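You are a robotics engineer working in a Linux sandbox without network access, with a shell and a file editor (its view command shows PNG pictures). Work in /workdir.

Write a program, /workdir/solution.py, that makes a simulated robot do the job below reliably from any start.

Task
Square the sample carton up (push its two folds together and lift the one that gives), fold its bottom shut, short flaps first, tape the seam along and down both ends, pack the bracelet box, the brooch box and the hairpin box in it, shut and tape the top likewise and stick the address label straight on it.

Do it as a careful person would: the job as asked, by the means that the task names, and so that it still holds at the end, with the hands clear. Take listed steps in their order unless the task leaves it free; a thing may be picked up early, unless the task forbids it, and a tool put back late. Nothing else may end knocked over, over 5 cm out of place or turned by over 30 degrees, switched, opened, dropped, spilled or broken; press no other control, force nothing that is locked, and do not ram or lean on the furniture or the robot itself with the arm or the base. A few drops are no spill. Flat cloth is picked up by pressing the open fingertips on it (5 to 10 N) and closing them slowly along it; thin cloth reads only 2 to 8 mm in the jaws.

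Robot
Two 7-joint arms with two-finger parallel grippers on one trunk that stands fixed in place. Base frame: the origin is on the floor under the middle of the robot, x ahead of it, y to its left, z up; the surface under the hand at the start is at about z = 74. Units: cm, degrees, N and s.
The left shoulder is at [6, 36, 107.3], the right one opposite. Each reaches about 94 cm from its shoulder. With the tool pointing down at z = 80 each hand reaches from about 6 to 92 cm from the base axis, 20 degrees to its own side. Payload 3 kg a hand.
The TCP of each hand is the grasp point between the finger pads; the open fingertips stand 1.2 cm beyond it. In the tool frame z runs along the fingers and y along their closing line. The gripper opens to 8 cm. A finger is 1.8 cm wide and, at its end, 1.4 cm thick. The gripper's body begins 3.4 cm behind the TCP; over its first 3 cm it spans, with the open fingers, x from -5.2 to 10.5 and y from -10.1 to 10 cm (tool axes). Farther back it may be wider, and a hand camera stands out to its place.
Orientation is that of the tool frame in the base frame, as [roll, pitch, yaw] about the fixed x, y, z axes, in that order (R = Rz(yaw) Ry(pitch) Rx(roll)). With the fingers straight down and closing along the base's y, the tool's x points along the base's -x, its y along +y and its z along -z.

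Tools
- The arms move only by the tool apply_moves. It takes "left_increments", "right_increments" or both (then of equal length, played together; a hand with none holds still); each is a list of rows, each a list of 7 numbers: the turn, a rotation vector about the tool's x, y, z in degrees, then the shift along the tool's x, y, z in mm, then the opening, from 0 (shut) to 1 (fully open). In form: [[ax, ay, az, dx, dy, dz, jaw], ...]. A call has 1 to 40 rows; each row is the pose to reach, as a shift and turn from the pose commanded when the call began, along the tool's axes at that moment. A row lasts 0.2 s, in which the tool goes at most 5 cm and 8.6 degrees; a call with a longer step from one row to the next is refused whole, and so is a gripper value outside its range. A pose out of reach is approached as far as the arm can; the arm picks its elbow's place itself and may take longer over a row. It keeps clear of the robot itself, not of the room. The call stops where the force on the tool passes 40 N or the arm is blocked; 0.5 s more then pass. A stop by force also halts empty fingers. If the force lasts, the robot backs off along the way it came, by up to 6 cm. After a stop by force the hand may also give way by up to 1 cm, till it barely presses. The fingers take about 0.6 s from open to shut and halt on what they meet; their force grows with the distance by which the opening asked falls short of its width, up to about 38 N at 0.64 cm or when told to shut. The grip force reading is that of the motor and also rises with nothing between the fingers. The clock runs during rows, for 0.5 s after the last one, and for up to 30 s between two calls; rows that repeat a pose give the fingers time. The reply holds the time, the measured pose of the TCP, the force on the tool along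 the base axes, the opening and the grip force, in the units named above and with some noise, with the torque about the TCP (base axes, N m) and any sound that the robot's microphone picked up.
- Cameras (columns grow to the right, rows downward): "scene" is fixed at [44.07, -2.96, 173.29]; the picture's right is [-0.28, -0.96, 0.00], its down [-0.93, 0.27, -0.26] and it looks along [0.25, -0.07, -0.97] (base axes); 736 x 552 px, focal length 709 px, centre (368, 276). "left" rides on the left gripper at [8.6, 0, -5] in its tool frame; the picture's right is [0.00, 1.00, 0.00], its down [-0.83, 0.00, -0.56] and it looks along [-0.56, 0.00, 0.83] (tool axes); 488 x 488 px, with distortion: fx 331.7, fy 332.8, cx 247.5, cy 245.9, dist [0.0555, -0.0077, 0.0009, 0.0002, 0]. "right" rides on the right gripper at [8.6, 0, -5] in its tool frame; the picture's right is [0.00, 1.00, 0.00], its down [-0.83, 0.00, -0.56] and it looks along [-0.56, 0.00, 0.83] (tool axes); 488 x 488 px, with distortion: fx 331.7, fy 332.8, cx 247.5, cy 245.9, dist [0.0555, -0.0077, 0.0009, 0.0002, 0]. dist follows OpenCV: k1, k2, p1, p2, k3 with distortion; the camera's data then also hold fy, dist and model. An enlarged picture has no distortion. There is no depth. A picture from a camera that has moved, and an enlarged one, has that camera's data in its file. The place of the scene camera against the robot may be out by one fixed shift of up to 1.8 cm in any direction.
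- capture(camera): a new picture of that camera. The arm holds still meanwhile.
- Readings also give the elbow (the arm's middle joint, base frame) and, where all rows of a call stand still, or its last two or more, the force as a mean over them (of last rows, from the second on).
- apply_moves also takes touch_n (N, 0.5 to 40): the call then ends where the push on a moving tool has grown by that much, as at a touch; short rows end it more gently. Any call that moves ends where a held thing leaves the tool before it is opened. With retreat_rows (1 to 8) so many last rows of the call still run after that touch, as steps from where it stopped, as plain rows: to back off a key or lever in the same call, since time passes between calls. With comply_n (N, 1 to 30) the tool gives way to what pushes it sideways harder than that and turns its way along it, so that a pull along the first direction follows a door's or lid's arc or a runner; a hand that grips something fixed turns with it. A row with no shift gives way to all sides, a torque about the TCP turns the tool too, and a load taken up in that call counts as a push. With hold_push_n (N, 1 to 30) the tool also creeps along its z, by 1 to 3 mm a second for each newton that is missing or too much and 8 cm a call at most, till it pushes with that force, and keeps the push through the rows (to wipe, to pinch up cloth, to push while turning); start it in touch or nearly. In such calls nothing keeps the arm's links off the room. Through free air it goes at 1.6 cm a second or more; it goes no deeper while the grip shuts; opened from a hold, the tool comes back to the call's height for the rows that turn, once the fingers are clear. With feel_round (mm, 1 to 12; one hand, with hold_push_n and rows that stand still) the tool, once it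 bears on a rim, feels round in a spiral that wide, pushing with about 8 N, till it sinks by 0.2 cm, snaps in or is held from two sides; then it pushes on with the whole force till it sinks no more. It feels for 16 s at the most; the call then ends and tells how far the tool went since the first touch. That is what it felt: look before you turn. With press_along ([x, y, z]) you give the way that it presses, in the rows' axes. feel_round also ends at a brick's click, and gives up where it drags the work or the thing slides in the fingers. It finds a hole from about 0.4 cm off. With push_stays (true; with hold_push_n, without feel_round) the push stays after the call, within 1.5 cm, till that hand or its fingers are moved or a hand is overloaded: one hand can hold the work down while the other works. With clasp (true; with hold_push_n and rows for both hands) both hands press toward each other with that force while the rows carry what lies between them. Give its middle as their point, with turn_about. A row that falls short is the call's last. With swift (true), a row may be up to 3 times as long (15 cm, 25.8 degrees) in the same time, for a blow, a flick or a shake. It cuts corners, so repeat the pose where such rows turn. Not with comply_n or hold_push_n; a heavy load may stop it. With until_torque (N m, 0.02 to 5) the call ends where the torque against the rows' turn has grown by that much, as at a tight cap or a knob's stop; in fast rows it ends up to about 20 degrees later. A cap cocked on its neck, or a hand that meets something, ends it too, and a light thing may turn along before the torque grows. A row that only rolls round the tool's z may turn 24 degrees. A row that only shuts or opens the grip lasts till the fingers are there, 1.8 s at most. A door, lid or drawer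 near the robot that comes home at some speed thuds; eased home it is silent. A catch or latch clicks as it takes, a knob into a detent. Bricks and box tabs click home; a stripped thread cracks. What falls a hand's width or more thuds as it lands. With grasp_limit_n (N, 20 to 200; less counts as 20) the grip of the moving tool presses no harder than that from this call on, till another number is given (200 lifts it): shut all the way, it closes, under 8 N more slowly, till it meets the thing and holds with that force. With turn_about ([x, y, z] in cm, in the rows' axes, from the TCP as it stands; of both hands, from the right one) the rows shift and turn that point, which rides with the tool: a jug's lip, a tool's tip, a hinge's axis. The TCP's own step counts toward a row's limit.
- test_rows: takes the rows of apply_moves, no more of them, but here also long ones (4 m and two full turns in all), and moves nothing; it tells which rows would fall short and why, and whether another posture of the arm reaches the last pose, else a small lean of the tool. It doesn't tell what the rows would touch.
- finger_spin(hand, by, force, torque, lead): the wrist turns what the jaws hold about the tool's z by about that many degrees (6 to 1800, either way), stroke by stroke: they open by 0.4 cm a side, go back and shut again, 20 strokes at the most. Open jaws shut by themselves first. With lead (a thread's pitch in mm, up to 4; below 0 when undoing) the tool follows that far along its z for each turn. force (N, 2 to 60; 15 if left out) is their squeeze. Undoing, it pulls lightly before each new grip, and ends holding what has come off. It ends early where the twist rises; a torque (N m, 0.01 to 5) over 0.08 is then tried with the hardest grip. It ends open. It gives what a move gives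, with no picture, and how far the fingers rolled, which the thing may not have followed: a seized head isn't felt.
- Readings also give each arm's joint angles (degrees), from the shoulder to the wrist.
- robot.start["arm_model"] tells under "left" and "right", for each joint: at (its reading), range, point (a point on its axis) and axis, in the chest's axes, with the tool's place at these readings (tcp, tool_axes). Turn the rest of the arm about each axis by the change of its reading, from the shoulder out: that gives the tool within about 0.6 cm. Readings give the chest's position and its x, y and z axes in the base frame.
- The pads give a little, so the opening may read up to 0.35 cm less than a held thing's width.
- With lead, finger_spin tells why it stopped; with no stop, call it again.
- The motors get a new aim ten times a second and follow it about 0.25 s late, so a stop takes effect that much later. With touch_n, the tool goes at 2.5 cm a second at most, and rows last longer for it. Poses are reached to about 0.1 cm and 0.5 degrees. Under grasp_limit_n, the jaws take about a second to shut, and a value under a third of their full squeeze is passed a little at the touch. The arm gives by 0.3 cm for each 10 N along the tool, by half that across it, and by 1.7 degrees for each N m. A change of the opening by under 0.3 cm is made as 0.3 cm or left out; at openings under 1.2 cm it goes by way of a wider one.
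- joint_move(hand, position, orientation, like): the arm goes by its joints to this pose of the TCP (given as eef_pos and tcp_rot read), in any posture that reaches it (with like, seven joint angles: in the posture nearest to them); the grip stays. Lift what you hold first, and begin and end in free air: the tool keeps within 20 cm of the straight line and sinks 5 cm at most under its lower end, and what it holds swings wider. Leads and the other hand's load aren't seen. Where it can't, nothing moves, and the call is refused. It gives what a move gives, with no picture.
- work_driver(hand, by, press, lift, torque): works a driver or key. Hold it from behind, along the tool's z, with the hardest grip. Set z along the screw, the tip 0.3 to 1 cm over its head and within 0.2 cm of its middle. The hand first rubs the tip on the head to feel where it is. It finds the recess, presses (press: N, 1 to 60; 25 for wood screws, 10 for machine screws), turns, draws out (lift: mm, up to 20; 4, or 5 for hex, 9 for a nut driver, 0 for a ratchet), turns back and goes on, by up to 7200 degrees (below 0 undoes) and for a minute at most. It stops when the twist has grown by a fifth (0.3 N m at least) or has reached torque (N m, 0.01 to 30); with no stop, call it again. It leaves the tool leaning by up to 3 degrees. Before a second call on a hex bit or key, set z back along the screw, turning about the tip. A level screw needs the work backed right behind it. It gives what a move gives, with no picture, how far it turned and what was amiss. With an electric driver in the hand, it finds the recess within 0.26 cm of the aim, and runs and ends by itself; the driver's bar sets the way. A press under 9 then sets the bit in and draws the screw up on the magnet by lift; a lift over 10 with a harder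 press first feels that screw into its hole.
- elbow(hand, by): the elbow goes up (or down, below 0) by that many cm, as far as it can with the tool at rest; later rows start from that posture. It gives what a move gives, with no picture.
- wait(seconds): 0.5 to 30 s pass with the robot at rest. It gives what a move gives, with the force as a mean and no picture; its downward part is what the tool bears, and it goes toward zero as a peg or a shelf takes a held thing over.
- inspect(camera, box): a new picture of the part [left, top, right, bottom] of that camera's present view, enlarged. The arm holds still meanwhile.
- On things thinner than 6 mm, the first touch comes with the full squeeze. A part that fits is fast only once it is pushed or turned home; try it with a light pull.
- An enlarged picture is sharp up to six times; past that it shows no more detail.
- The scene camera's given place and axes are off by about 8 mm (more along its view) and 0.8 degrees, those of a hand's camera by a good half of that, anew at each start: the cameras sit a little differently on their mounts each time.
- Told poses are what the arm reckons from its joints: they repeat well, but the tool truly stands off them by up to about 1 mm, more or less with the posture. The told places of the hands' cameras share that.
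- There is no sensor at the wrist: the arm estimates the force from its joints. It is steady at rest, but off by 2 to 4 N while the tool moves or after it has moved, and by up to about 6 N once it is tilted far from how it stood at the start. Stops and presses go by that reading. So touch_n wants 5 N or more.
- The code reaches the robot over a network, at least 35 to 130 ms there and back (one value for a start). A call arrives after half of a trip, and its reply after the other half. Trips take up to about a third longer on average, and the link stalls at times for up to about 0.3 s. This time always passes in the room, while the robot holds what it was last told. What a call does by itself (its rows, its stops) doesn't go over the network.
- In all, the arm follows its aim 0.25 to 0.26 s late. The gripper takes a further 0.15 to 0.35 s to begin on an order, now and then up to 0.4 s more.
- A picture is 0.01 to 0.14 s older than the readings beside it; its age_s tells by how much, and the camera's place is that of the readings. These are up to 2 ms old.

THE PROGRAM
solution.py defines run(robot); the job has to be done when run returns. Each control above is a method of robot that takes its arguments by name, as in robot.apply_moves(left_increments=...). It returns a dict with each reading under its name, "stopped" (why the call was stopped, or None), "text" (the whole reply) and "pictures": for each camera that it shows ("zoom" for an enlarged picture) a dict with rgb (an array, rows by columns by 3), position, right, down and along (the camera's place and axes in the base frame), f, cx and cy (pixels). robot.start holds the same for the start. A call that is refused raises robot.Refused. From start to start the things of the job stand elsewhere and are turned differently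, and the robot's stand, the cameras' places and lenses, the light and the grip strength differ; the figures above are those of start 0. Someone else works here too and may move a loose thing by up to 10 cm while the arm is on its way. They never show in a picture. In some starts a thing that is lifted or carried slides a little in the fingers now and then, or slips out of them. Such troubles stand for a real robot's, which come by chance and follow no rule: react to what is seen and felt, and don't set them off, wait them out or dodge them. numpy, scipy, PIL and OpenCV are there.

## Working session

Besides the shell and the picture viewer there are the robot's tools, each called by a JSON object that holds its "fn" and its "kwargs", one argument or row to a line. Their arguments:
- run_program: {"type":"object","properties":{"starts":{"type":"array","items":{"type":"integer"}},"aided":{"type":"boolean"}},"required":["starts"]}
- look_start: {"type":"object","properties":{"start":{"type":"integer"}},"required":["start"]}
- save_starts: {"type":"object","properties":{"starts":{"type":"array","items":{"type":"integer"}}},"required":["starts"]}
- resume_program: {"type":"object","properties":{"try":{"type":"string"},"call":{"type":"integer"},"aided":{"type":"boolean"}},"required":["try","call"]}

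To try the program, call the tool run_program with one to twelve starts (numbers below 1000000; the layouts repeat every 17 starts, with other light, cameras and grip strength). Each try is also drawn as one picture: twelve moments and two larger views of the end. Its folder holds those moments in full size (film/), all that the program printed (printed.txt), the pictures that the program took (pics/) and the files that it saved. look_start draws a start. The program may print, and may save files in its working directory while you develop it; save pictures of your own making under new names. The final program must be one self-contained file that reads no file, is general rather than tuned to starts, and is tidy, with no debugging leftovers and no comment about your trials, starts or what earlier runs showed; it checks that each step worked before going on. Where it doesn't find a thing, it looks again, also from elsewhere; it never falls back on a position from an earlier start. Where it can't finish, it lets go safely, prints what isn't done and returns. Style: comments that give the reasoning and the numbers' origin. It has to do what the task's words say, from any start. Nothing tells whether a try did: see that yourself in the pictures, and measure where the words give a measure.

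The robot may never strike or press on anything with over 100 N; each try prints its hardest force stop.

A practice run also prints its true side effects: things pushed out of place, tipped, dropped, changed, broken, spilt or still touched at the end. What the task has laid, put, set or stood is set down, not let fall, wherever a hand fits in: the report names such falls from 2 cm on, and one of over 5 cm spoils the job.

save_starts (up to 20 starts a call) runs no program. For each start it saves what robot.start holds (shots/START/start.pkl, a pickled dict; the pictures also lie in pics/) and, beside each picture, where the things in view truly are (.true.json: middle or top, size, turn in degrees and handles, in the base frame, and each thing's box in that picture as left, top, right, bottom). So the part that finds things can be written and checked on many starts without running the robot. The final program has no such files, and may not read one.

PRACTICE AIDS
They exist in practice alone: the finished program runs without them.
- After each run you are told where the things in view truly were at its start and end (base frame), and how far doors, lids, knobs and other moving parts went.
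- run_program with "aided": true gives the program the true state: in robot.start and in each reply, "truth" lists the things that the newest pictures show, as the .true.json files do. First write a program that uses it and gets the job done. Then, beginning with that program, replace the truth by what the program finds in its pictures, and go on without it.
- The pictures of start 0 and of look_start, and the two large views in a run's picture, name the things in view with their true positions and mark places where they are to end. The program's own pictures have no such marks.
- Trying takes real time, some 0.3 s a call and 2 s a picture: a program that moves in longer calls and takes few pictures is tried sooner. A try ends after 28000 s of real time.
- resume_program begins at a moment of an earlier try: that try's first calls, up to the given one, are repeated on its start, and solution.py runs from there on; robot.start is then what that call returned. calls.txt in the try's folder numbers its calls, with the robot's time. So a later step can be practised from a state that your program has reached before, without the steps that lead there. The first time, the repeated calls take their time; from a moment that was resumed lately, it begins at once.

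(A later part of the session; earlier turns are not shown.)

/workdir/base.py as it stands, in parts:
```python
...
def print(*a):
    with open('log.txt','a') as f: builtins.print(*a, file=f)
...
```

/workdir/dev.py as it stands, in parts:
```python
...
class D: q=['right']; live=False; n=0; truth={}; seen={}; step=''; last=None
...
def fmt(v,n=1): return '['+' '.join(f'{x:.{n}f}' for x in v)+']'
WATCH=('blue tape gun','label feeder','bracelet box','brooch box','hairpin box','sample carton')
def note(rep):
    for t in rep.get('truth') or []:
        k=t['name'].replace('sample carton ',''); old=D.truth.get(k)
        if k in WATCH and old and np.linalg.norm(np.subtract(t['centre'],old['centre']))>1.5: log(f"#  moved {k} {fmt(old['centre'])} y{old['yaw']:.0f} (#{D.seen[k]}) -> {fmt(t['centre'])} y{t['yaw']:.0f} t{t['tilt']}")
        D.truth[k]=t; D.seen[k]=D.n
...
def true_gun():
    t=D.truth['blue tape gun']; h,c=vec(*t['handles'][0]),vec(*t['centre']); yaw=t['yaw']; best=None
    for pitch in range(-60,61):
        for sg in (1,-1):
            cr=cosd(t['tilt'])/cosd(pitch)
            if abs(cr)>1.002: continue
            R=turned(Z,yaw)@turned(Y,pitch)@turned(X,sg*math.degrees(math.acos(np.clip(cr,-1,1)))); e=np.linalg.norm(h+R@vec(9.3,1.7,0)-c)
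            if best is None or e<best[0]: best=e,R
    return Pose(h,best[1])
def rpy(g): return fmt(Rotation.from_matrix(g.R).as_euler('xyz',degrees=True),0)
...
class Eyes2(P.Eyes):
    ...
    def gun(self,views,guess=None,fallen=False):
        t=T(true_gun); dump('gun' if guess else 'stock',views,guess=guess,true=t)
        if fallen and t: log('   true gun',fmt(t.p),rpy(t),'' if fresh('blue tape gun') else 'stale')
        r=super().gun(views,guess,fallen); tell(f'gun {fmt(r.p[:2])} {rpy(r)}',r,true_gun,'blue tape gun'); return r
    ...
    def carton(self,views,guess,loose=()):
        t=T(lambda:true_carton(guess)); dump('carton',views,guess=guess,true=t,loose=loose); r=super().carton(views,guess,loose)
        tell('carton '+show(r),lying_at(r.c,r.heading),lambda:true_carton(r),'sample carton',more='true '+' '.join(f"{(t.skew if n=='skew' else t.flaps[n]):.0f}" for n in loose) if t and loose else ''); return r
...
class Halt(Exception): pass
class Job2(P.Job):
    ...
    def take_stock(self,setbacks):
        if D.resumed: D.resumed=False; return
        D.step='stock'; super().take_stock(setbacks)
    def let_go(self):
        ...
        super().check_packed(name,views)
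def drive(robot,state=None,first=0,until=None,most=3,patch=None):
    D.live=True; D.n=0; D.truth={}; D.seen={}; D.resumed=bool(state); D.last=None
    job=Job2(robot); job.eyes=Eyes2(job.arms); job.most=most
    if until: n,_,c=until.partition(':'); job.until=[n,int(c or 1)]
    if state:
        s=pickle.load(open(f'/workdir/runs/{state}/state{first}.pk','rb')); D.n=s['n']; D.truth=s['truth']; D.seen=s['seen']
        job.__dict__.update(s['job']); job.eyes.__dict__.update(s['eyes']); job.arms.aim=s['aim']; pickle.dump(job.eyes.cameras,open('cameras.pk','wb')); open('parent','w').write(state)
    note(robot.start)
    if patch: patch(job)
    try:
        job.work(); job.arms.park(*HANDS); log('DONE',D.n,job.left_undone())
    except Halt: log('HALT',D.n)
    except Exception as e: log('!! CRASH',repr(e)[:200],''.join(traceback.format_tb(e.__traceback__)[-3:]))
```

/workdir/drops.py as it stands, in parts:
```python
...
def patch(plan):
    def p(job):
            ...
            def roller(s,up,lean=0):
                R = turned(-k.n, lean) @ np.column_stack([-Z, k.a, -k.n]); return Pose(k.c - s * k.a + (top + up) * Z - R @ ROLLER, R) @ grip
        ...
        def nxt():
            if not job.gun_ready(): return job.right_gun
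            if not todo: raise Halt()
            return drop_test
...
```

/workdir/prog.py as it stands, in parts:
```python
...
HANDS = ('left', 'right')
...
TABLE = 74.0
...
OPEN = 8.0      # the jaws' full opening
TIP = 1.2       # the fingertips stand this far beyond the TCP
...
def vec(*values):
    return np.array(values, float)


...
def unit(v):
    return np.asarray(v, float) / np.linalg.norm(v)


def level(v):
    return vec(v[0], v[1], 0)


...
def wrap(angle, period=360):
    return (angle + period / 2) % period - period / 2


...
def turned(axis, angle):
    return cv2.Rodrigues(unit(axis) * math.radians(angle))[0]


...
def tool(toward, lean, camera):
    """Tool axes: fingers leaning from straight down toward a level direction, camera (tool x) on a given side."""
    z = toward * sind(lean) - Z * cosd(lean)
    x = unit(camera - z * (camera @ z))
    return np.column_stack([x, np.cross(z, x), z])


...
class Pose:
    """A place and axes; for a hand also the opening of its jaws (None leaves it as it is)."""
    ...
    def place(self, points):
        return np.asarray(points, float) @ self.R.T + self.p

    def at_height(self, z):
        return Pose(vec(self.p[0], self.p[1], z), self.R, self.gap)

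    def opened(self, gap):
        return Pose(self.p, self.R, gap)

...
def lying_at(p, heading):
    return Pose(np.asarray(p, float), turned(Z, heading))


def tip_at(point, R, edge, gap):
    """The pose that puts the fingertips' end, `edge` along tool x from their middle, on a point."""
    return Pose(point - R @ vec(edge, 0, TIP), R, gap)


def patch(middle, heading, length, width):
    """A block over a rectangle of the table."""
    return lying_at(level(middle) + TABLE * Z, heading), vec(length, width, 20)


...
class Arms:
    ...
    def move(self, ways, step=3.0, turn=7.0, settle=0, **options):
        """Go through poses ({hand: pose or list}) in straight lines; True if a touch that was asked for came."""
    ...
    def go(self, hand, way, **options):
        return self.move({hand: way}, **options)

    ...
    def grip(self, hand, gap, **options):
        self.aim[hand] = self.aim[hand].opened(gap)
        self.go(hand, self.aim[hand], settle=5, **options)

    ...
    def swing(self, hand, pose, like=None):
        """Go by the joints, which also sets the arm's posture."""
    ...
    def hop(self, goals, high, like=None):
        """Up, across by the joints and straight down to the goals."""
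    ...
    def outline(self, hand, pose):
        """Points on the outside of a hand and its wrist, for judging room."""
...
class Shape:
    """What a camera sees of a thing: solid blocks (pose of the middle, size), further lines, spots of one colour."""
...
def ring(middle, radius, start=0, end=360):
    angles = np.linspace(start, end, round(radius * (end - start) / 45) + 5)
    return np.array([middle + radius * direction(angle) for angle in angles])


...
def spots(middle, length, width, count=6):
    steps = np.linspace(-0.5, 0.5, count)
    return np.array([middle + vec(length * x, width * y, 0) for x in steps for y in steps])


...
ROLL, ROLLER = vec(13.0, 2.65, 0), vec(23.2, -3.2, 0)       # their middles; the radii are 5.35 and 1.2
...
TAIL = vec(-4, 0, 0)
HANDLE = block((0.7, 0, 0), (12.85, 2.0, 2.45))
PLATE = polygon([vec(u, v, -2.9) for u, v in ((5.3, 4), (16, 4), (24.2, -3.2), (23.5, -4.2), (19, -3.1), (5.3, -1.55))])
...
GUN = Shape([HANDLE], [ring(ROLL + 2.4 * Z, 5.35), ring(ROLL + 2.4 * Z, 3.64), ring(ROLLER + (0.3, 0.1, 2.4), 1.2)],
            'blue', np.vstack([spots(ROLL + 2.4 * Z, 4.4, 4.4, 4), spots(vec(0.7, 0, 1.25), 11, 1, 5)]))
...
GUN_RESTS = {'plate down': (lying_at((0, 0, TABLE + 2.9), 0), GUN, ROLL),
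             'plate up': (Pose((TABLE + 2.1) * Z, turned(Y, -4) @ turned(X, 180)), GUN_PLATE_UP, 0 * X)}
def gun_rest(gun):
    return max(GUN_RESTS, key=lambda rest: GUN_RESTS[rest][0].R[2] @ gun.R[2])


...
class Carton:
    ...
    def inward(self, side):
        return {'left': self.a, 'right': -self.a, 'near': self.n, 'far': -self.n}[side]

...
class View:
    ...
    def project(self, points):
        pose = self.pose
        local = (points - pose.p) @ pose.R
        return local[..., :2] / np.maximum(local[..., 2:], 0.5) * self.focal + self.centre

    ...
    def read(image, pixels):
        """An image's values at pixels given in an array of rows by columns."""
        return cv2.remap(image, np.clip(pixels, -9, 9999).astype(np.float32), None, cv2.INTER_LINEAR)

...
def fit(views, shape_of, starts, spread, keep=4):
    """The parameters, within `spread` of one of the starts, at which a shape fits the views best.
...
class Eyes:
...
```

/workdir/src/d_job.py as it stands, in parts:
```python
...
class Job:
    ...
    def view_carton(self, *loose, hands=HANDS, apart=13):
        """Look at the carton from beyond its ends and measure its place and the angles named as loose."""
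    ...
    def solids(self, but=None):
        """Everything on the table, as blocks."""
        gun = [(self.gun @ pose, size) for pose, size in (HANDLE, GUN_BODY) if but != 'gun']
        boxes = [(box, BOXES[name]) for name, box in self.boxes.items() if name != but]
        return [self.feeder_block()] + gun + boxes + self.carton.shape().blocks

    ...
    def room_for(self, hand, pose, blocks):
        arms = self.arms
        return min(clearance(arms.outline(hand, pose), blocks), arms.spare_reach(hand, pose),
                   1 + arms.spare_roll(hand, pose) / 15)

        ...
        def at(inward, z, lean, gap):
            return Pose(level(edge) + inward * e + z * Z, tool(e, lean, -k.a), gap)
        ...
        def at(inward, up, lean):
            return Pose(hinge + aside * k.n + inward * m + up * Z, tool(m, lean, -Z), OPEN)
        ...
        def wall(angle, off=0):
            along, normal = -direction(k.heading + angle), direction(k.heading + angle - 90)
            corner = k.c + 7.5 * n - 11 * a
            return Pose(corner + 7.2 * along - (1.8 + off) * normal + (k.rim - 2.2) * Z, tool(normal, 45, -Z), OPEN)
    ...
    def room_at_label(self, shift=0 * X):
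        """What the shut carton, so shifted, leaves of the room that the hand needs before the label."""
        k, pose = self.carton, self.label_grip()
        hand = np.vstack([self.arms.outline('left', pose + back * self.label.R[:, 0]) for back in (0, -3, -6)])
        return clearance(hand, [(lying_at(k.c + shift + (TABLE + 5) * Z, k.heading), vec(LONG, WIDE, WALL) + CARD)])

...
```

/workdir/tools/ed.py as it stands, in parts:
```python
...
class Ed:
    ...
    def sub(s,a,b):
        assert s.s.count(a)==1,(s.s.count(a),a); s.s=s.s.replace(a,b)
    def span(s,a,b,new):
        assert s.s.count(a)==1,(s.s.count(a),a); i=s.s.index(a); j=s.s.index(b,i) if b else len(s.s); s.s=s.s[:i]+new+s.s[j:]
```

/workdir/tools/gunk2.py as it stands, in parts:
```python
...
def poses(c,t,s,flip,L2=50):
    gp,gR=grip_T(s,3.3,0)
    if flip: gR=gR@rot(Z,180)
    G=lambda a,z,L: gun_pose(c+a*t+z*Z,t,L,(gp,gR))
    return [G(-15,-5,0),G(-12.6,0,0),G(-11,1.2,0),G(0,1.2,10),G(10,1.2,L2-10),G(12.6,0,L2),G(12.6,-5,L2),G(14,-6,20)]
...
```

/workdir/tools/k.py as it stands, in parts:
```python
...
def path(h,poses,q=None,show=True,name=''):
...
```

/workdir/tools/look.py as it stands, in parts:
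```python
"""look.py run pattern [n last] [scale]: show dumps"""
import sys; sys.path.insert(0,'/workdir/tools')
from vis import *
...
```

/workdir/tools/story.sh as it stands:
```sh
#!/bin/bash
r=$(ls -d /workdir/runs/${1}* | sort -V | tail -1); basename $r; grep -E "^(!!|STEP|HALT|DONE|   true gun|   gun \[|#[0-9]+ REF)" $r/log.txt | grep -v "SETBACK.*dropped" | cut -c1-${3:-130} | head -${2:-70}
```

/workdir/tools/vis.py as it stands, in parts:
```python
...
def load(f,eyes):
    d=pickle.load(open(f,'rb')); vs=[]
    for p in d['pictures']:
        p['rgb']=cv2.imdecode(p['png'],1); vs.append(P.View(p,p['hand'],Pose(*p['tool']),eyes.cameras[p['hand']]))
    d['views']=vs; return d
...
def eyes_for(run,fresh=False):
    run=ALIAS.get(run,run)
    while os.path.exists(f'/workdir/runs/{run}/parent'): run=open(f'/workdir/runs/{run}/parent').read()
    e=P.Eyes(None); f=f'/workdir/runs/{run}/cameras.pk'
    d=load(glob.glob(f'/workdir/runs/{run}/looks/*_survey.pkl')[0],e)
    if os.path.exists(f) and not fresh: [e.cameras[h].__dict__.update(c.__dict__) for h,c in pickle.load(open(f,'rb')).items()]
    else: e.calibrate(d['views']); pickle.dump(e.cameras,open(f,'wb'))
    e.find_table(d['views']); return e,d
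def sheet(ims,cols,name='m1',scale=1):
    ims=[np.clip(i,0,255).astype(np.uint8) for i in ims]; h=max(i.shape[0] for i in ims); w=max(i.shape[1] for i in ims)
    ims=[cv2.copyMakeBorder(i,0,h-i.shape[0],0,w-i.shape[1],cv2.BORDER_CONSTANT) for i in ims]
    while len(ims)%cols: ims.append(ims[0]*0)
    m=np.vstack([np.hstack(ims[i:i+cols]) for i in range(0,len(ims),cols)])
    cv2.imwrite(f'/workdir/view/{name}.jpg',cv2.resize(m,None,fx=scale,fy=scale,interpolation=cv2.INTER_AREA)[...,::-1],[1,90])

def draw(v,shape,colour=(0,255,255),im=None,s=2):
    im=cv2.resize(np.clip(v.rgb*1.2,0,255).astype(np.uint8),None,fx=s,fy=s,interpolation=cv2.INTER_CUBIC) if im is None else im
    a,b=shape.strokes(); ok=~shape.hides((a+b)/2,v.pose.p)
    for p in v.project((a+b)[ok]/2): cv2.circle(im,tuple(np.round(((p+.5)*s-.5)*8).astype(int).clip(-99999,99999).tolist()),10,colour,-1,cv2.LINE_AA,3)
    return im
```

View /workdir/view/m1.jpg

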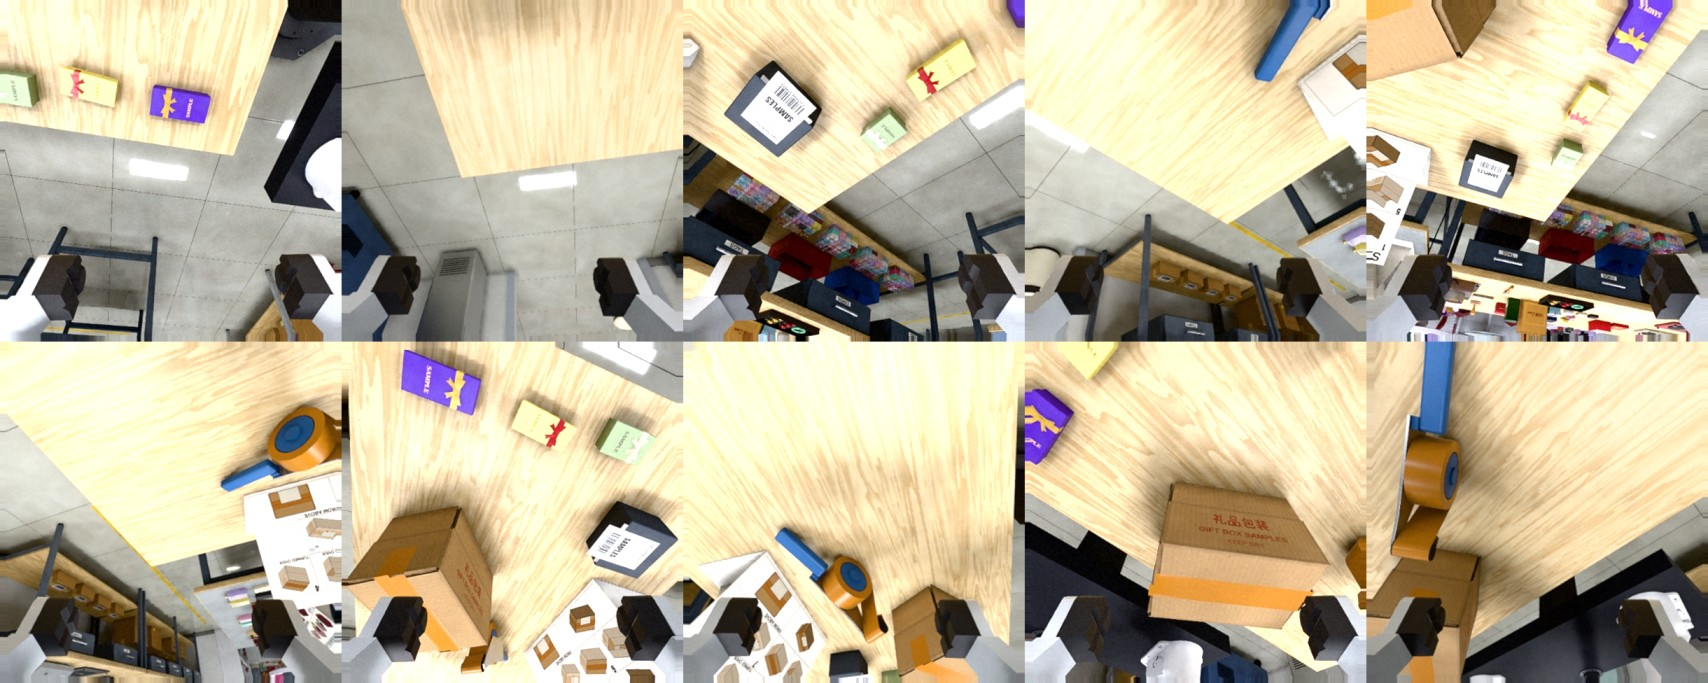

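```bash
cd /workdir && cat > /tmp/e1.py <<'E'
import sys; sys.path.insert(0,'/workdir/tools')
from vis import *
e,_=eyes_for('082_start39')
vs=[]
for n in ('0348','0373'):
    d=load(f'/workdir/runs/082_start39/looks/{n}_stock.pkl',e); vs+=d['views']
t=d['true']; print(d['truth']['blue tape gun'])
S=Shape([HANDLE],[ring(ROLL+2.4*Z,5.35),ring(ROLL+2.4*Z,3.64),ring(ROLL-2.4*Z,5.35,20,160)],'blue',spots(vec(0.7,0,0),11,1.4,5)@turned(X,90)+Y)
def po(v): return t@Pose(v[:3],Rotation.from_rotvec(v[3:],degrees=True).as_matrix())
f=fit(vs,lambda v:S.at(po(v)),[np.zeros(6)],(1.5,1.5,1.5,10,5,10)); print(f, dev.rpy(po(f.values)), po(f.values).p)
g=po(f.values); full=replace(S,lines=S.lines+[PLATE,ring(ROLLER+2.4*Z,1.2)])
ims=[]
for v in vs:
    c=v.project(g.place(vec(10,2,0)))
    if (c>40).all() and (c<450).all():
        im=draw(v,full.at(g),s=2); x,y=np.clip((c*2).astype(int)-260,0,976-520); ims.append(im[y:y+520,x:x+520])
sheet(ims[:6],3)
E
python3 /tmp/e1.py
```

```text
{'name': 'blue tape gun', 'centre': [71.0, -36.5, 78.9], 'size': [30.7, 12.5, 5.8], 'yaw': 124.0, 'tilt': 90, 'foot_top_z': [67.6, 90.3], 'handles': [[76.2, -44.2, 77.2]]}
Fit(values=array([ -0.05,  -1.43,   0.58, -14.01,  -5.64,   7.57]), score=np.float64(3187.0484485582133), edges=np.float64(0.3017607015794091), colour=np.float64(0.7793038243297145)) [76 -8 119] [ 76.71 -43.92  75.77]
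```

View /workdir/view/m1.jpg

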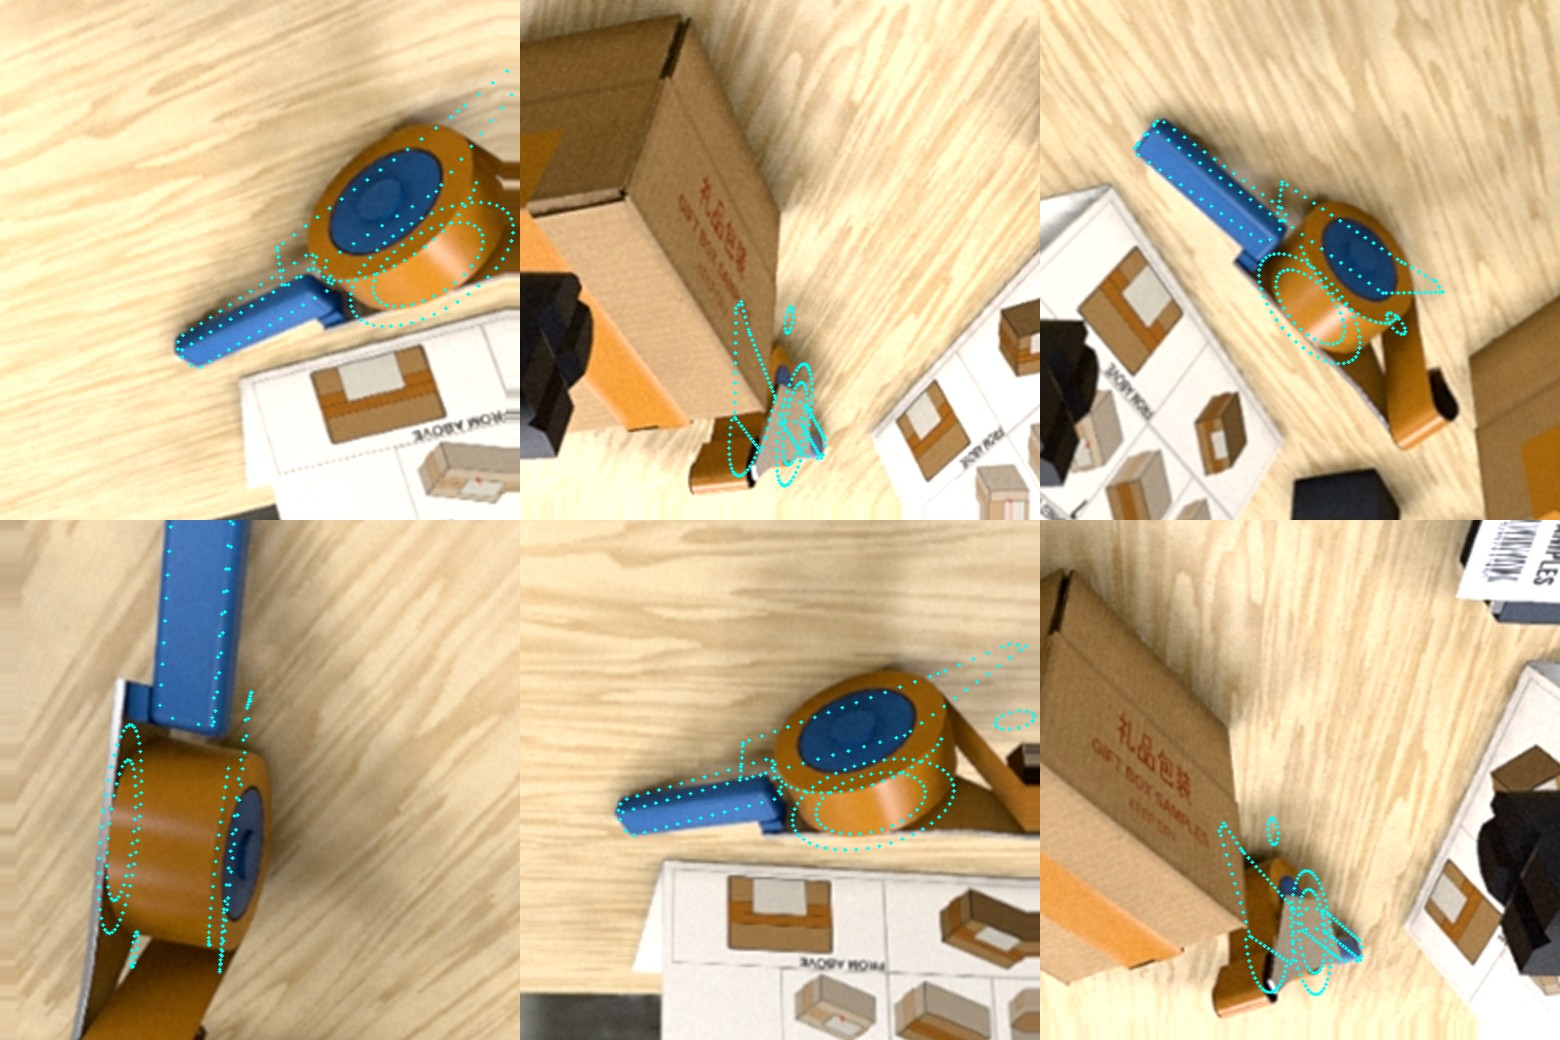

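```bash
cd /workdir && sed -i "s/^t=d\['true'\];.*/t=Pose(vec(76.2,-44.2,77.2),turned(Z,124)@turned(Y,-20)@turned(X,-90))/; s/ring(ROLL-2.4\*Z,5.35,20,160)/ring(ROLL-2.4*Z,5.35,200,340)/; s/@turned(X,90)+Y/@turned(X,90)-Y/" /tmp/e1.py && python3 /tmp/e1.py
```

```text
Fit(values=array([-0.06, -0.01,  0.26, -1.1 ,  0.66, -1.15]), score=np.float64(4805.443794744374), edges=np.float64(0.5392533485991154), colour=np.float64(0.783520425928965)) [-91 -21 123] [ 76.02 -44.4   77.19]
```

View /workdir/view/m1.jpg

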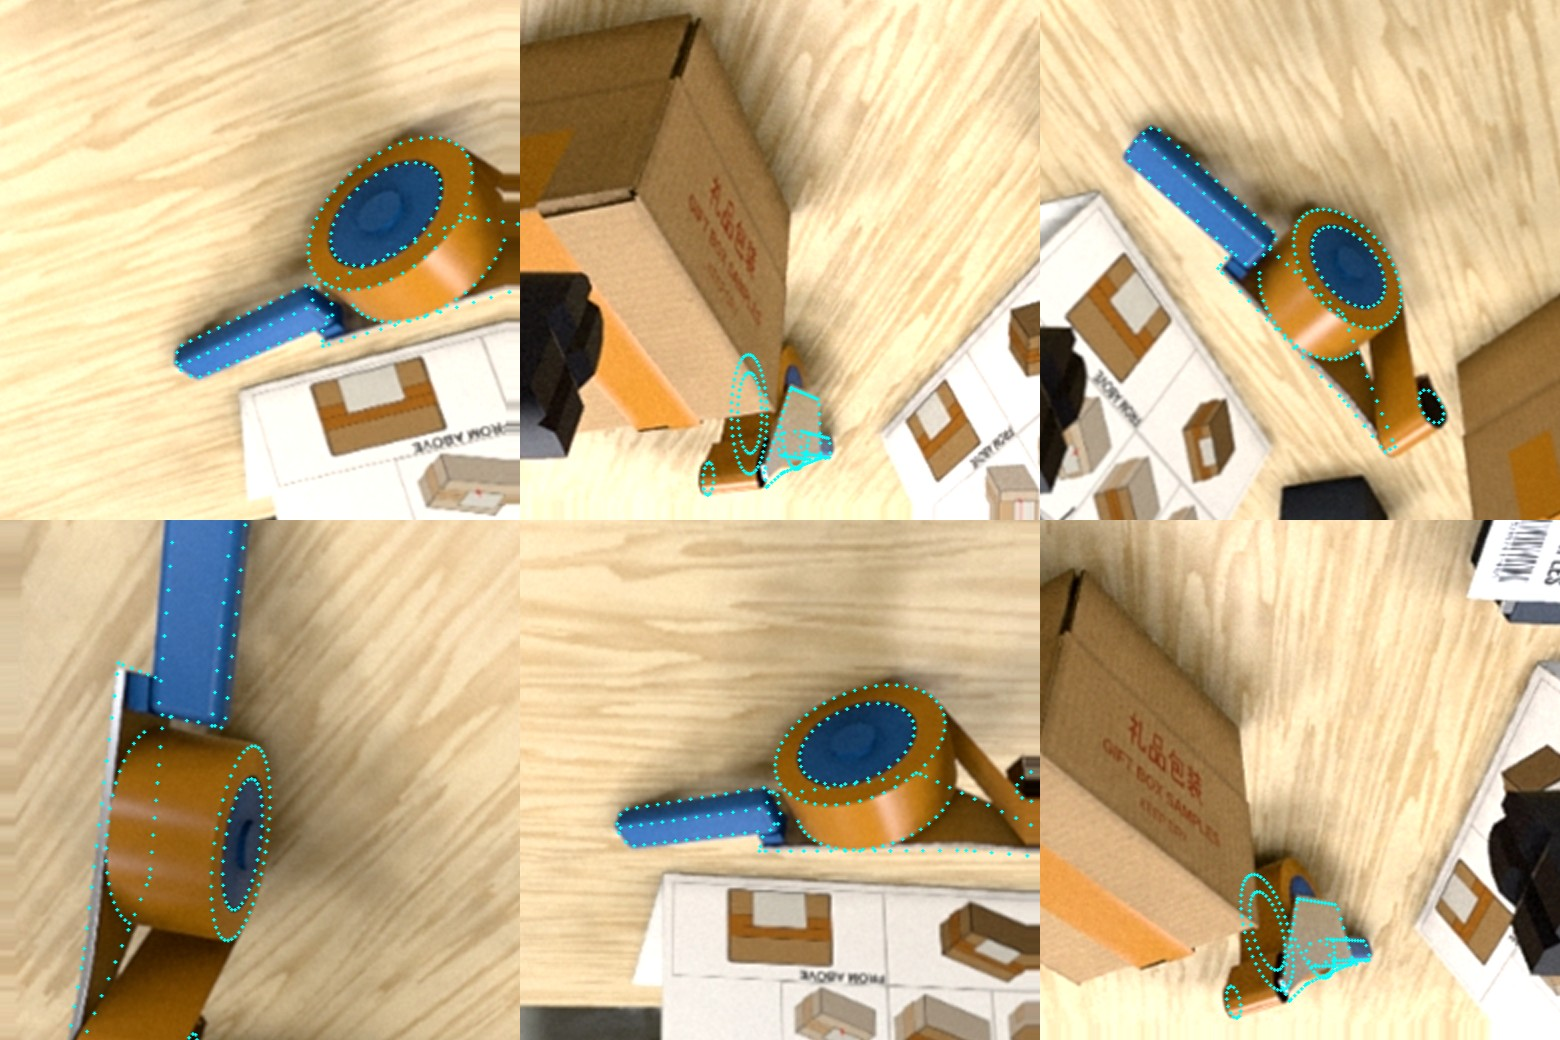

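```bash
cd /workdir && cat tools/ed.py && cat > /tmp/p1.py <<'E'
from ed import Ed
with Ed('b_things') as f:
    f.sub("""# Seen from ahead, the tape's""","""GUN_ON_EDGE = {side: Shape([HANDLE], GUN.lines + [ring(ROLL - 2.4 * Z, 5.35, 90 * side - 70, 90 * side + 70)], 'blue',
                           spots(0 * X, 11, 1.4) @ turned(X, 90) + (0.7, side, 0)) for side in (1, -1)}
# Seen from ahead, the tape's""")
    f.sub("""GUN_PLATE_UP, 0 * X)}
""","""GUN_PLATE_UP, 0 * X),
             'on its roller': (Pose((TABLE + 1.7) * Z, turned(Y, -7) @ turned(X, 90)), GUN_ON_EDGE[1], 0 * X),
             'on its roll': (Pose((TABLE + 3.2) * Z, turned(Y, -21) @ turned(X, -90)), GUN_ON_EDGE[-1], 0 * X)}
""")
with Ed('a_base') as f:
    f.sub("for y in (-1.7, 1.7)]","for y in (-1.7, 0, 1.7)]")
with Ed('d_job') as f:
    f.sub("""        u, flip = unit(level(gun.R[:, 0])), 1 if gun_rest(gun) == 'plate down' else -1
        # The camera's side and the lean toward the nose; at other leans the hand would meet the gun or the table.
        options = [(side, Pose(gun.place(TAIL), tool(u, lean, side * u), 4.8))
                   for side, leans in ((-flip, (10,)), (flip, (10,)), (-1, (-10, -25, 20)), (1, (25, 40))) for lean in leans]
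        side, pose = max(options, key=lambda option: min(self.room_for('right', option[1], blocks), 1.5))
        if self.room_for('right', pose, blocks) < 0.5:
""","""        rest, u, tail = gun_rest(gun), unit(level(gun.R[:, 0])), gun.place(TAIL)
        flip = 1 if rest in ('plate down', 'on its roller') else -1
        tail[2] = max(tail[2], TABLE + TIP + 0.5)

        def room(option):
            pose = option[1]
            return min(self.room_for('right', pose, self.solids()), 4 * (arms.outline('right', pose)[:, 2].min() - TABLE), 1)
        # The camera's side, and the lean toward the nose.
        side, pose = max(((side, Pose(tail, tool(u, lean, side * u), 4.8))
                          for lean in (10, 0, 20, -10, 30, -25, 40) for side in (-flip, flip)), key=room)
        if room((side, pose)) < 0.4:
""")
    f.sub("""            point = gun.place(ROLL) * (1, 1, 0) + (TABLE + 5.3) * Z
            toward = level(vec(58, -55, 0) - gun.place(TAIL))
""","""            point = gun.place(ROLL) + (2.4 if rest.startswith('plate') else 5.35) * Z
            toward = level(vec(58, -55, 0) - tail)
""")
    f.sub("""        arms.grip('right', 4.8)
        arms.go('right', arms.aim['right'] + (16 * Z + 8 * ahead), settle=2)
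""","""        laid = arms.aim['right']
        if not rest.startswith('plate'):
            # Taken across the plate, it now stands on its roller. Past 20 degrees it tips onto the plate.
            arms.go('right', Pose(laid.p + 1.5 * Z + 3 * np.cross(Z, ahead), turned(ahead, -35) @ laid.R), turn=3)
        arms.grip('right', OPEN)
        arms.go('right', [arms.aim['right'] + (-5 * arms.aim['right'].R[:, 2]), laid.opened(OPEN) + (16 * Z + 8 * ahead)], settle=2)
""")
    f.sub("""    # ------------------------------------------------------------ flaps
""","""    def stands_in_place(self):
        return np.linalg.norm(self.carton.c - self.work_place) < 5.5 and abs(wrap(self.carton.heading - self.SEAM)) < 8

    def slide_carton(self, to=None):
        \"\"\"Take the standing carton between the hands by its end walls and slide it, as a rule back to the workplace.\"\"\"
        arms = self.arms
        self.view_carton()
        k = self.carton
        goal = replace(k, c=self.work_place, heading=self.SEAM) if to is None else replace(k, c=to)

        def both(k, off):
            return {hand: tip_at(k.c - (11.36 + off) * k.inward(hand) + (k.rim - 2.5) * Z, tool(k.inward(hand), 50, -Z), -0.9, OPEN)
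                    for hand in HANDS}
        arms.hop(both(k, 2.5), 106, {'left': self.ELBOW_IN})
        arms.move(both(k, -0.25), step=0.5)      # about 6 N
        way = [both(replace(k, c=k.c + t * (goal.c - k.c), heading=k.heading + t * wrap(goal.heading - k.heading)), -0.25)
               for t in np.linspace(0, 1, 9)]
        self.next_carton = goal
        arms.move({hand: [poses[hand] for poses in way] for hand in HANDS}, step=1, turn=3, settle=2)
        arms.move(both(goal, 3), step=0.7)
        self.carton = goal
        self.view_carton()

    # ------------------------------------------------------------ flaps
""")
    f.sub("""        # With its elbow turned in, the left arm's wrist stays clear of its limits all through the swing.
        arms.hop({'left': wall(was.skew, 3.5).at_height(108), 'right': pinch + (5 * Z + 2 * a)}, 110,
                 {'left': [80, 17, -70, 110, 53, 94, -129]})
""","""        arms.hop({'left': wall(was.skew, 3.5).at_height(108), 'right': pinch + (5 * Z + 2 * a)}, 110, {'left': self.ELBOW_IN})
""")
    f.sub("""    SEAM = -60
""","""    SEAM = -60
    # With its elbow turned in, the left arm's wrist stays clear of its limits while it pushes on the left end wall.
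    ELBOW_IN = [80, 17, -70, 110, 53, 94, -129]
""")
    f.sub("""        if k.stage in self.taped:
            if k.stage == 'bottom up':
                return self.turn_over
            return None if self.labelled else self.stick_label if self.room_at_label() > 0.5 else self.make_room_at_label
        if k.skew < 80:
            return self.square_up
""","""        if 'upright' in self.taped:
            return None if self.labelled else self.stick_label if self.room_at_label() > 0.5 else self.make_room_at_label
        if k.skew < 80:
            return self.square_up
        if not self.stands_in_place():
            return self.slide_carton
        if k.stage in self.taped:
            return self.turn_over
""")
E
PYTHONPATH=tools python3 /tmp/p1.py && python3 - <<'E'
import re
s=open('/workdir/dev.py').read()
s=s.replace("""            if abs(cr)>1.002: continue
            R=turned(Z,yaw)@turned(Y,pitch)@turned(X,sg*math.degrees(math.acos(np.clip(cr,-1,1)))); e=np.linalg.norm(h+R@vec(9.3,1.7,0)-c)""","""            if abs(cr)>1.002: continue
            R=turned(Z,yaw)@turned(Y,pitch)@turned(X,sg*math.degrees(math.acos(np.clip(cr,-1,1)))); e=np.linalg.norm(h+R@vec(9.3,1.7,0)-c)
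            e+=max(0,73.7-min((h+R@p)[2]-r for p,r in ((ROLLER,1.2),(vec(-5.7,0,0),1))))""")
open('/workdir/dev.py','w').write(s)
s=open('/workdir/drops.py').read()
s=s.replace("            if not todo: raise Halt()","            if not job.stands_in_place(): return job.slide_carton\n            if not todo: raise Halt()")
open('/workdir/drops.py','w').write(s)
E
grep -h "carton \(bot\|upr\)" runs/076_start4[46]/log.txt | cut -c1-60 | head -40; ls runs/082_start39/*.pk
cat > /tmp/e2.py <<'E'
import sys; sys.path.insert(0,'/workdir/tools')
from vis import *
e,_=eyes_for('082_start39')
for n in ('0287','0348','0373'):
    d=load(f'/workdir/runs/082_start39/looks/{n}_stock.pkl',e); t=time.time()
    g=e.gun(d['views'],fallen=True); print(gun_rest(g),fmt(g.p),dev.rpy(g),time.time()-t)
E
python3 /tmp/e2.py
```

```text
"""tiny edit helper: with Ed('d_job') as f: f.sub(a,b)"""
class Ed:
    def __init__(s,n): s.p=n if '/' in n else f'/workdir/src/{n}.py'; s.s=open(s.p).read()
    def __enter__(s): return s
    def __exit__(s,t,*a):
        if t is None: open(s.p,'w').write(s.s)
    def sub(s,a,b):
        assert s.s.count(a)==1,(s.s.count(a),a); s.s=s.s.replace(a,b)
    def span(s,a,b,new):
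        assert s.s.count(a)==1,(s.s.count(a),a); i=s.s.index(a); j=s.s.index(b,i) if b else len(s.s); s.s=s.s[:i]+new+s.s[j:]
   carton bot [55.1 -7.0] h-60.1 sk28 l0 r0 n0 f0 err[-0.1 0
   carton bot [54.8 -15.1] h-57.5 sk87 l49 r91 n0 f0 err[0.0
   carton bot [54.9 -15.3] h-58.8 sk87 l110 r111 n0 f0 err[-
   carton bot [55.4 -15.1] h-57.5 sk87 l110 r111 n90 f90 err
   carton bot [55.6 -15.1] h-57.3 sk87 l110 r111 n90 f90 err
   carton upr [54.4 -15.4] h-60.0 sk93 l0 r0 n0 f0 err[0.0 0
   carton upr [54.4 -15.5] h-60.0 sk93 l0 r0 n-74 f-72 err[0
   carton upr [54.5 -15.6] h-60.0 sk93 l0 r0 n-74 f-72 err[0
   carton upr [54.4 -15.7] h-60.4 sk93 l0 r0 n-74 f-72 err[0
   carton upr [54.5 -15.6] h-60.0 sk93 l0 r0 n-74 f-72 err[0
   carton upr [54.4 -15.6] h-60.0 sk93 l0 r0 n-74 f-72 err[0
   carton upr [54.5 -15.6] h-60.1 sk93 l0 r0 n-74 f-72 err[0
   carton upr [54.5 -15.6] h-60.0 sk93 l0 r0 n-74 f-72 err[0
   carton upr [54.4 -15.3] h-58.9 sk93 l93 r98 n-74 f-72 err
   carton upr [54.5 -15.1] h-58.8 sk93 l93 r98 n90 f90 err[0
   carton upr [54.6 -15.2] h-58.6 sk93 l93 r98 n90 f90 err[-
   carton upr [54.7 -15.2] h-58.6 sk93 l93 r98 n90 f90 err[0
   carton upr [54.7 -14.9] h-58.6 sk93 l93 r98 n90 f90 err[0
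   carton bot [55.1 -6.9] h-60.8 sk26 l0 r0 n0 f0 err[-0.1 -
   carton bot [55.0 -14.9] h-58.0 sk87 l50 r91 n0 f0 err[-0.
   carton bot [55.0 -14.9] h-59.0 sk87 l111 r112 n0 f0 err[-
   carton bot [55.1 -15.0] h-57.9 sk87 l111 r112 n90 f90 err
   carton bot [55.4 -14.9] h-57.9 sk87 l111 r112 n90 f90 err
   carton upr [54.9 -15.0] h-60.7 sk93 l0 r0 n0 f0 err[-0.1 
   carton upr [54.8 -15.0] h-60.3 sk93 l0 r0 n-75 f-73 err[-
   carton upr [54.9 -15.3] h-60.5 sk93 l0 r0 n-75 f-73 err[0
   carton upr [54.9 -15.1] h-60.3 sk93 l0 r0 n-75 f-73 err[-
   carton upr [54.8 -15.3] h-60.3 sk93 l0 r0 n-75 f-73 err[0
   carton upr [54.8 -15.2] h-60.5 sk93 l0 r0 n-75 f-73 err[-
   carton upr [54.8 -15.3] h-60.3 sk93 l0 r0 n-75 f-73 err[0
   carton upr [54.9 -15.3] h-60.2 sk93 l0 r0 n-75 f-73 err[0
   carton upr [55.1 -15.4] h-61.2 sk93 l31 r10 n-76 f-74 err
   carton upr [55.0 -15.1] h-61.0 sk93 l95 r96 n-76 f-74 err
   carton upr [55.7 -14.9] h-60.2 sk93 l95 r96 n90 f90 err[-
   carton upr [56.0 -14.9] h-60.6 sk93 l95 r96 n90 f90 err[-
   carton upr [55.9 -15.1] h-60.6 sk93 l95 r96 n90 f90 err[0
   carton upr [55.8 -14.7] h-60.5 sk93 l95 r96 n90 f90 err[-
runs/082_start39/cameras.pk
runs/082_start39/state10.pk
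runs/082_start39/state8.pk
runs/082_start39/state9.pk
plate down [48.6 -45.2 76.9] [0 0 -56] 4.428417205810547
on its roll [76.2 -44.3 77.2] [-90 -21 124] 4.272144079208374
on its roll [76.0 -44.4 77.2] [-90 -21 123] 4.1343982219696045
```

```bash
cd /workdir && cat > /tmp/p2.py <<'E'
from ed import Ed
with Ed('d_job') as f:
    f.sub("self.work_place) < 5.5 and abs(wrap(self.carton.heading - self.SEAM)) < 8","self.work_place) < 3.5 and abs(wrap(self.carton.heading - self.SEAM)) < 6")
with Ed('/workdir/dev.py') as f:
    f.sub("most=3,patch=None):","most=3,patch=None,at=None):")
    f.sub("    note(robot.start)\n","    if at: D.n=at; D.resumed=False; job.arms.aim={h:job.arms.pose(h) for h in HANDS}\n    note(robot.start)\n")
    f.sub("        D.step='stock'; super().take_stock(setbacks)","        D.step='stock'; super().take_stock(max(setbacks,int(self.carton is not None)))")
E
PYTHONPATH=tools python3 /tmp/p2.py && cat > solution.py <<'E'
import sys; sys.path.insert(0,'/workdir')
import dev,drops
def run(robot): dev.drive(robot,state='082_start39',first=10,at=348,most=1,patch=drops.patch([(-12.7,-4,-10),(2,3),(-12.7,-1,-10),(-5,1.3,0),(6,1.3,35),(12.7,-3,66)]))
E
python3 -c "import dev"
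```

```text
(no output)
```

{"fn": "resume_program", "kwargs": {
  "try": "082_start39",
  "call": 348,
  "aided": true
}}

```text
start 39: the program ran to its end; ended at 886 s after 61 calls; force stops 0; side effects: none; picture: runs/084_start39/film.png
truly, at the start (base frame, cm): sample carton middle [62.5, -17.8, 74.2], turned -71.0 degrees; bracelet box middle [71.6, 7.7, 75.6], turned -147.0 degrees; sample carton inside top [58.5, -19.2, 81.8], turned -71.0 degrees; brooch box middle [57.3, 6.3, 75.8], turned -18.0 degrees; hairpin box middle [60.4, 27.7, 75.5], turned -96.0 degrees; address label middle [82.8, 13.3, 81.5], turned -93.0 degrees; sample carton back bottom flap middle [59.3, -34.8, 75.1], turned to 0.0 degrees (shut 90.0, open 0.0); sample carton front bottom flap middle [54.3, -20.7, 74.2], turned to 0.0 degrees (shut 90.0, open 0.0); sample carton left bottom flap middle [53.5, -17.2, 74.8], turned to 0.0 degrees (shut 90.0, open 0.0); sample carton back wall middle [67.4, -32.0, 75.1], turned to 178.0 degrees (shut 90.0, open 0.0); sample carton left wall middle [61.3, -14.5, 74.8], turned to 2.0 degrees (shut 90.0, open 0.0); sample carton back top flap middle [75.6, -29.1, 75.1], turned to 0.0 degrees (shut 90.0, open 0.0); sample carton front top flap middle [70.6, -15.0, 74.2], turned to 0.0 degrees (shut 90.0, open 0.0); sample carton left top flap middle [69.1, -11.8, 74.8], turned to 0.0 degrees (shut 90.0, open 0.0); blue tape gun middle [65.3, -52.8, 76.9], turned -8.0 degrees; label feeder middle [85.4, 13.2, 77.7], turned -93.0 degrees
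truly, at the end (base frame, cm): sample carton middle [44.5, -10.1, 86.4], turned -55.0 degrees; bracelet box middle [44.1, 28.1, 75.6], turned -90.0 degrees; sample carton inside top [50.8, -5.8, 90.6], turned -55.0 degrees; brooch box middle [74.1, 30.0, 75.8], turned -90.0 degrees; hairpin box middle [60.4, 27.7, 75.5], turned -96.0 degrees; address label middle [82.8, 13.3, 81.5], turned -93.0 degrees; blue tape gun middle [71.0, -36.5, 78.9], turned 124.0 degrees; leaflet middle [96.2, -24.2, 87.3], turned -94.0 degrees; sample carton right wall middle [57.4, -15.2, 86.4], turned to 87.4 degrees (shut 90.0, open 0.0); sample carton right top flap middle [57.3, -15.1, 78.2], turned to 1.5 degrees (shut 90.0, open 0.0); sample carton right bottom flap middle [55.4, -12.0, 90.3], turned to 98.4 degrees (shut 90.0, open 0.0); sample carton left wall middle [44.7, 3.2, 86.4], turned to 87.4 degrees (shut 90.0, open 0.0)
truly, parts that move: sample carton back bottom flap turns from 90 (shut) to 0 (open) degrees: 0 at the start, 0 to 90.5 on the way, 90.5 at the end; sample carton front bottom flap turns from 90 (shut) to 0 (open) degrees: 0 at the start, 0 to 90.5 on the way, 90.5 at the end; sample carton left bottom flap turns from 90 (shut) to 0 (open) degrees: 0 at the start, 0 to 97.1 on the way, 97.1 at the end; sample carton back wall turns from 90 (shut) to 0 (open) degrees: 178 at the start, 92.6 to 178 on the way, 92.6 at the end; sample carton left wall turns from 90 (shut) to 0 (open) degrees: 2 at the start, 2 to 87.4 on the way, 87.4 at the end; sample carton back top flap turns from 90 (shut) to 0 (open) degrees: 0 at the start, 0 to 1.5 on the way, 1.5 at the end; sample carton front top flap turns from 90 (shut) to 0 (open) degrees: 0 at the start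, -0.6 to 0 on the way, -0.6 at the end; sample carton left top flap turns from 90 (shut) to 0 (open) degrees: 0 at the start, -1 to 0 on the way, -1 at the end
Setback: the tape gun is not to be seen
Setback: the tape gun is not to be seen
```

```bash
cd /workdir && tools/story.sh 084
```

```text
084_start39
   true gun [76.2 -44.2 77.2] [-90 -21 124] 
   gun [76.0 -44.4] [-90 -21 123] err[-0.1 -0.0] -1.2 e0.53 c0.93 
STEP 10 right_gun call 371
!! unseen the tape gun is not to be seen e0.34 c0.99 #376
!! SETBACK #376 the tape gun is not to be seen right_gun:1593 grasp_handle:1512
   true gun [76.2 -44.2 77.2] [-90 -21 124] 
   gun [76.2 -44.3] [-90 -21 124] err[-0.1 -0.0] -0.1 e0.55 c0.93 
STEP 11 right_gun call 404
!! unseen the tape gun is not to be seen e0.31 c1.00 #409
!! SETBACK #409 the tape gun is not to be seen right_gun:1593 grasp_handle:1512
HALT 409
```

```bash
cd /workdir && cat > /tmp/p3.py <<'E'
from ed import Ed
with Ed('b_things') as f:
    f.sub('''further lines, spots of one colour."""''','''further lines, spots of one colour.

    covers are blocks that only hide what lies behind them.
    """''')
    f.sub("""np.zeros((0, 3)))

    def at""","""np.zeros((0, 3)))
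    covers: list = ()

    def at""")
    f.sub("self.colour, pose.place(self.spots))","self.colour, pose.place(self.spots), [(pose @ block, size) for block, size in self.covers])")
    f.sub("""        for pose, size in self.blocks:
            start, ray""","""        for pose, size in (*self.blocks, *self.covers):
            start, ray""")
    f.span("GUN_ON_EDGE =","# Seen from ahead","""GUN_ON_EDGE = {side: Shape([HANDLE], GUN.lines[:2] + [ring(ROLL - 2.4 * Z, 5.35), PLATE[(PLATE[:, 1] - 1) * side > 0]], 'blue',
                           spots(0 * X, 11, 1.4) @ turned(X, 90) + (0.7, side, 0),
                           [(lying_at(ROLL, angle), (7.5, 7.5, 4.8)) for angle in (0, 30, 60)]) for side in (1, -1)}
""".replace(", PLATE[(PLATE[:, 1] - 1) * side > 0]",""))
E
PYTHONPATH=tools python3 /tmp/p3.py; python3 /tmp/e2.py; cat > /tmp/e3.py <<'E'
import sys; sys.path.insert(0,'/workdir/tools')
from vis import *
e,_=eyes_for('082_start39'); ims=[]
for f in sorted(glob.glob('/workdir/runs/084_start39/looks/*_gun.pkl')):
    d=load(f,e); acc=P.Eyes.accept
    try: g=e.gun(d['views'],d['guess']); print(gun_rest(g),fmt(g.p),dev.rpy(g),dev.D.last)
    except Snag: print(dev.D.last); g=d['guess']
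    ims.append(draw(d['views'][0],GUN_RESTS[gun_rest(g)][1].at(g)))
sheet(ims,2,scale=.6)
E
python3 /tmp/e3.py
```

```text
plate down [48.6 -45.2 76.9] [0 0 -56] 4.325844049453735
on its roll [76.2 -44.2 77.2] [-90 -21 125] 4.59872579574585
on its roll [76.0 -44.4 77.2] [-90 -21 123] 4.556328296661377
on its roll [76.1 -44.3 77.2] [-90 -21 123] Fit(values=array([ 76.07, -44.33, 123.39]), score=np.float64(791.6683784479212), edges=np.float64(0.5379428562042429), colour=np.float64(0.9999998113807966))
on its roll [76.1 -44.4 77.2] [-90 -21 123] Fit(values=array([ 76.13, -44.39, 123.33]), score=np.float64(771.966515141393), edges=np.float64(0.5248637824570854), colour=np.float64(0.9999997130923304))
```

View /workdir/view/m1.jpg

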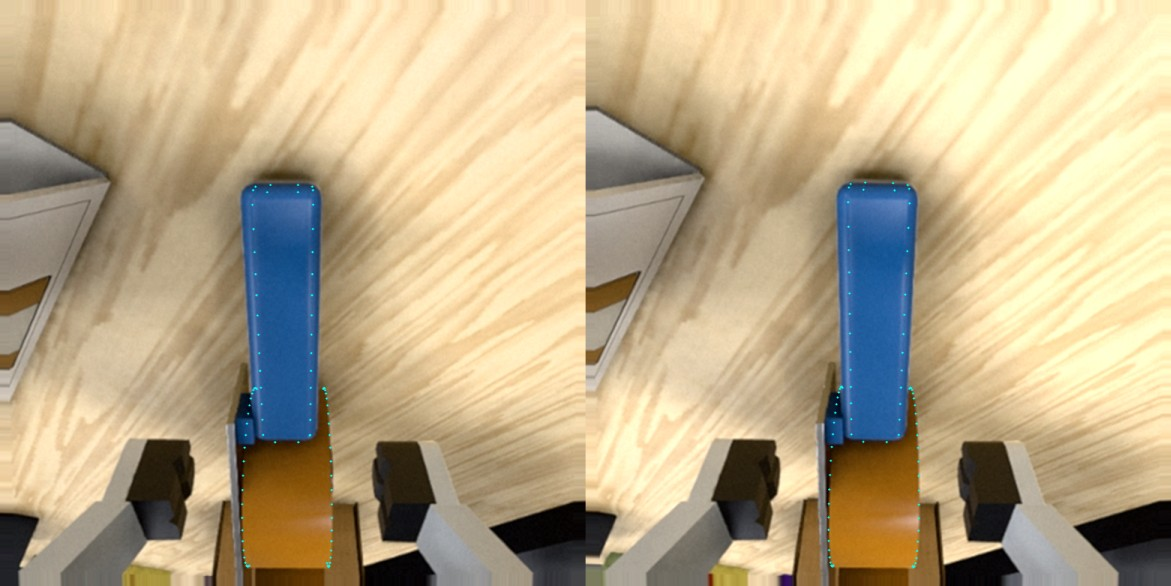

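```bash
cd /workdir && python3 - <<'E'
import json,glob
for s in range(17):
    seen={}
    for f in glob.glob(f'shots/{s}/pics/*.true.json'):
        d=json.load(open(f)); d=d if isinstance(d,list) else d.get('things',d)
        for t in d:
            if 'leaf' in t['name']: seen=t
    print(s,{k:v for k,v in seen.items() if k not in('name','box')})
E
cat > /tmp/e4.py <<'E'
import sys; sys.path.insert(0,'/workdir/tools')
from vis import *
e,d=eyes_for('082_start39'); sheet([v.rgb*1.1 for v in d['views']],3)
E
python3 /tmp/e4.py
```

```text
0 {}
1 {}
2 {}
3 {}
4 {}
5 {}
6 {}
7 {}
8 {}
9 {'centre': [103.4, -23.0, 87.3], 'size': [42.0, 19.3, 26.5], 'yaw': -85.0, 'tilt': 0, 'foot_top_z': [74.0, 100.5]}
10 {}
11 {}
12 {}
13 {}
14 {}
15 {}
16 {}
```

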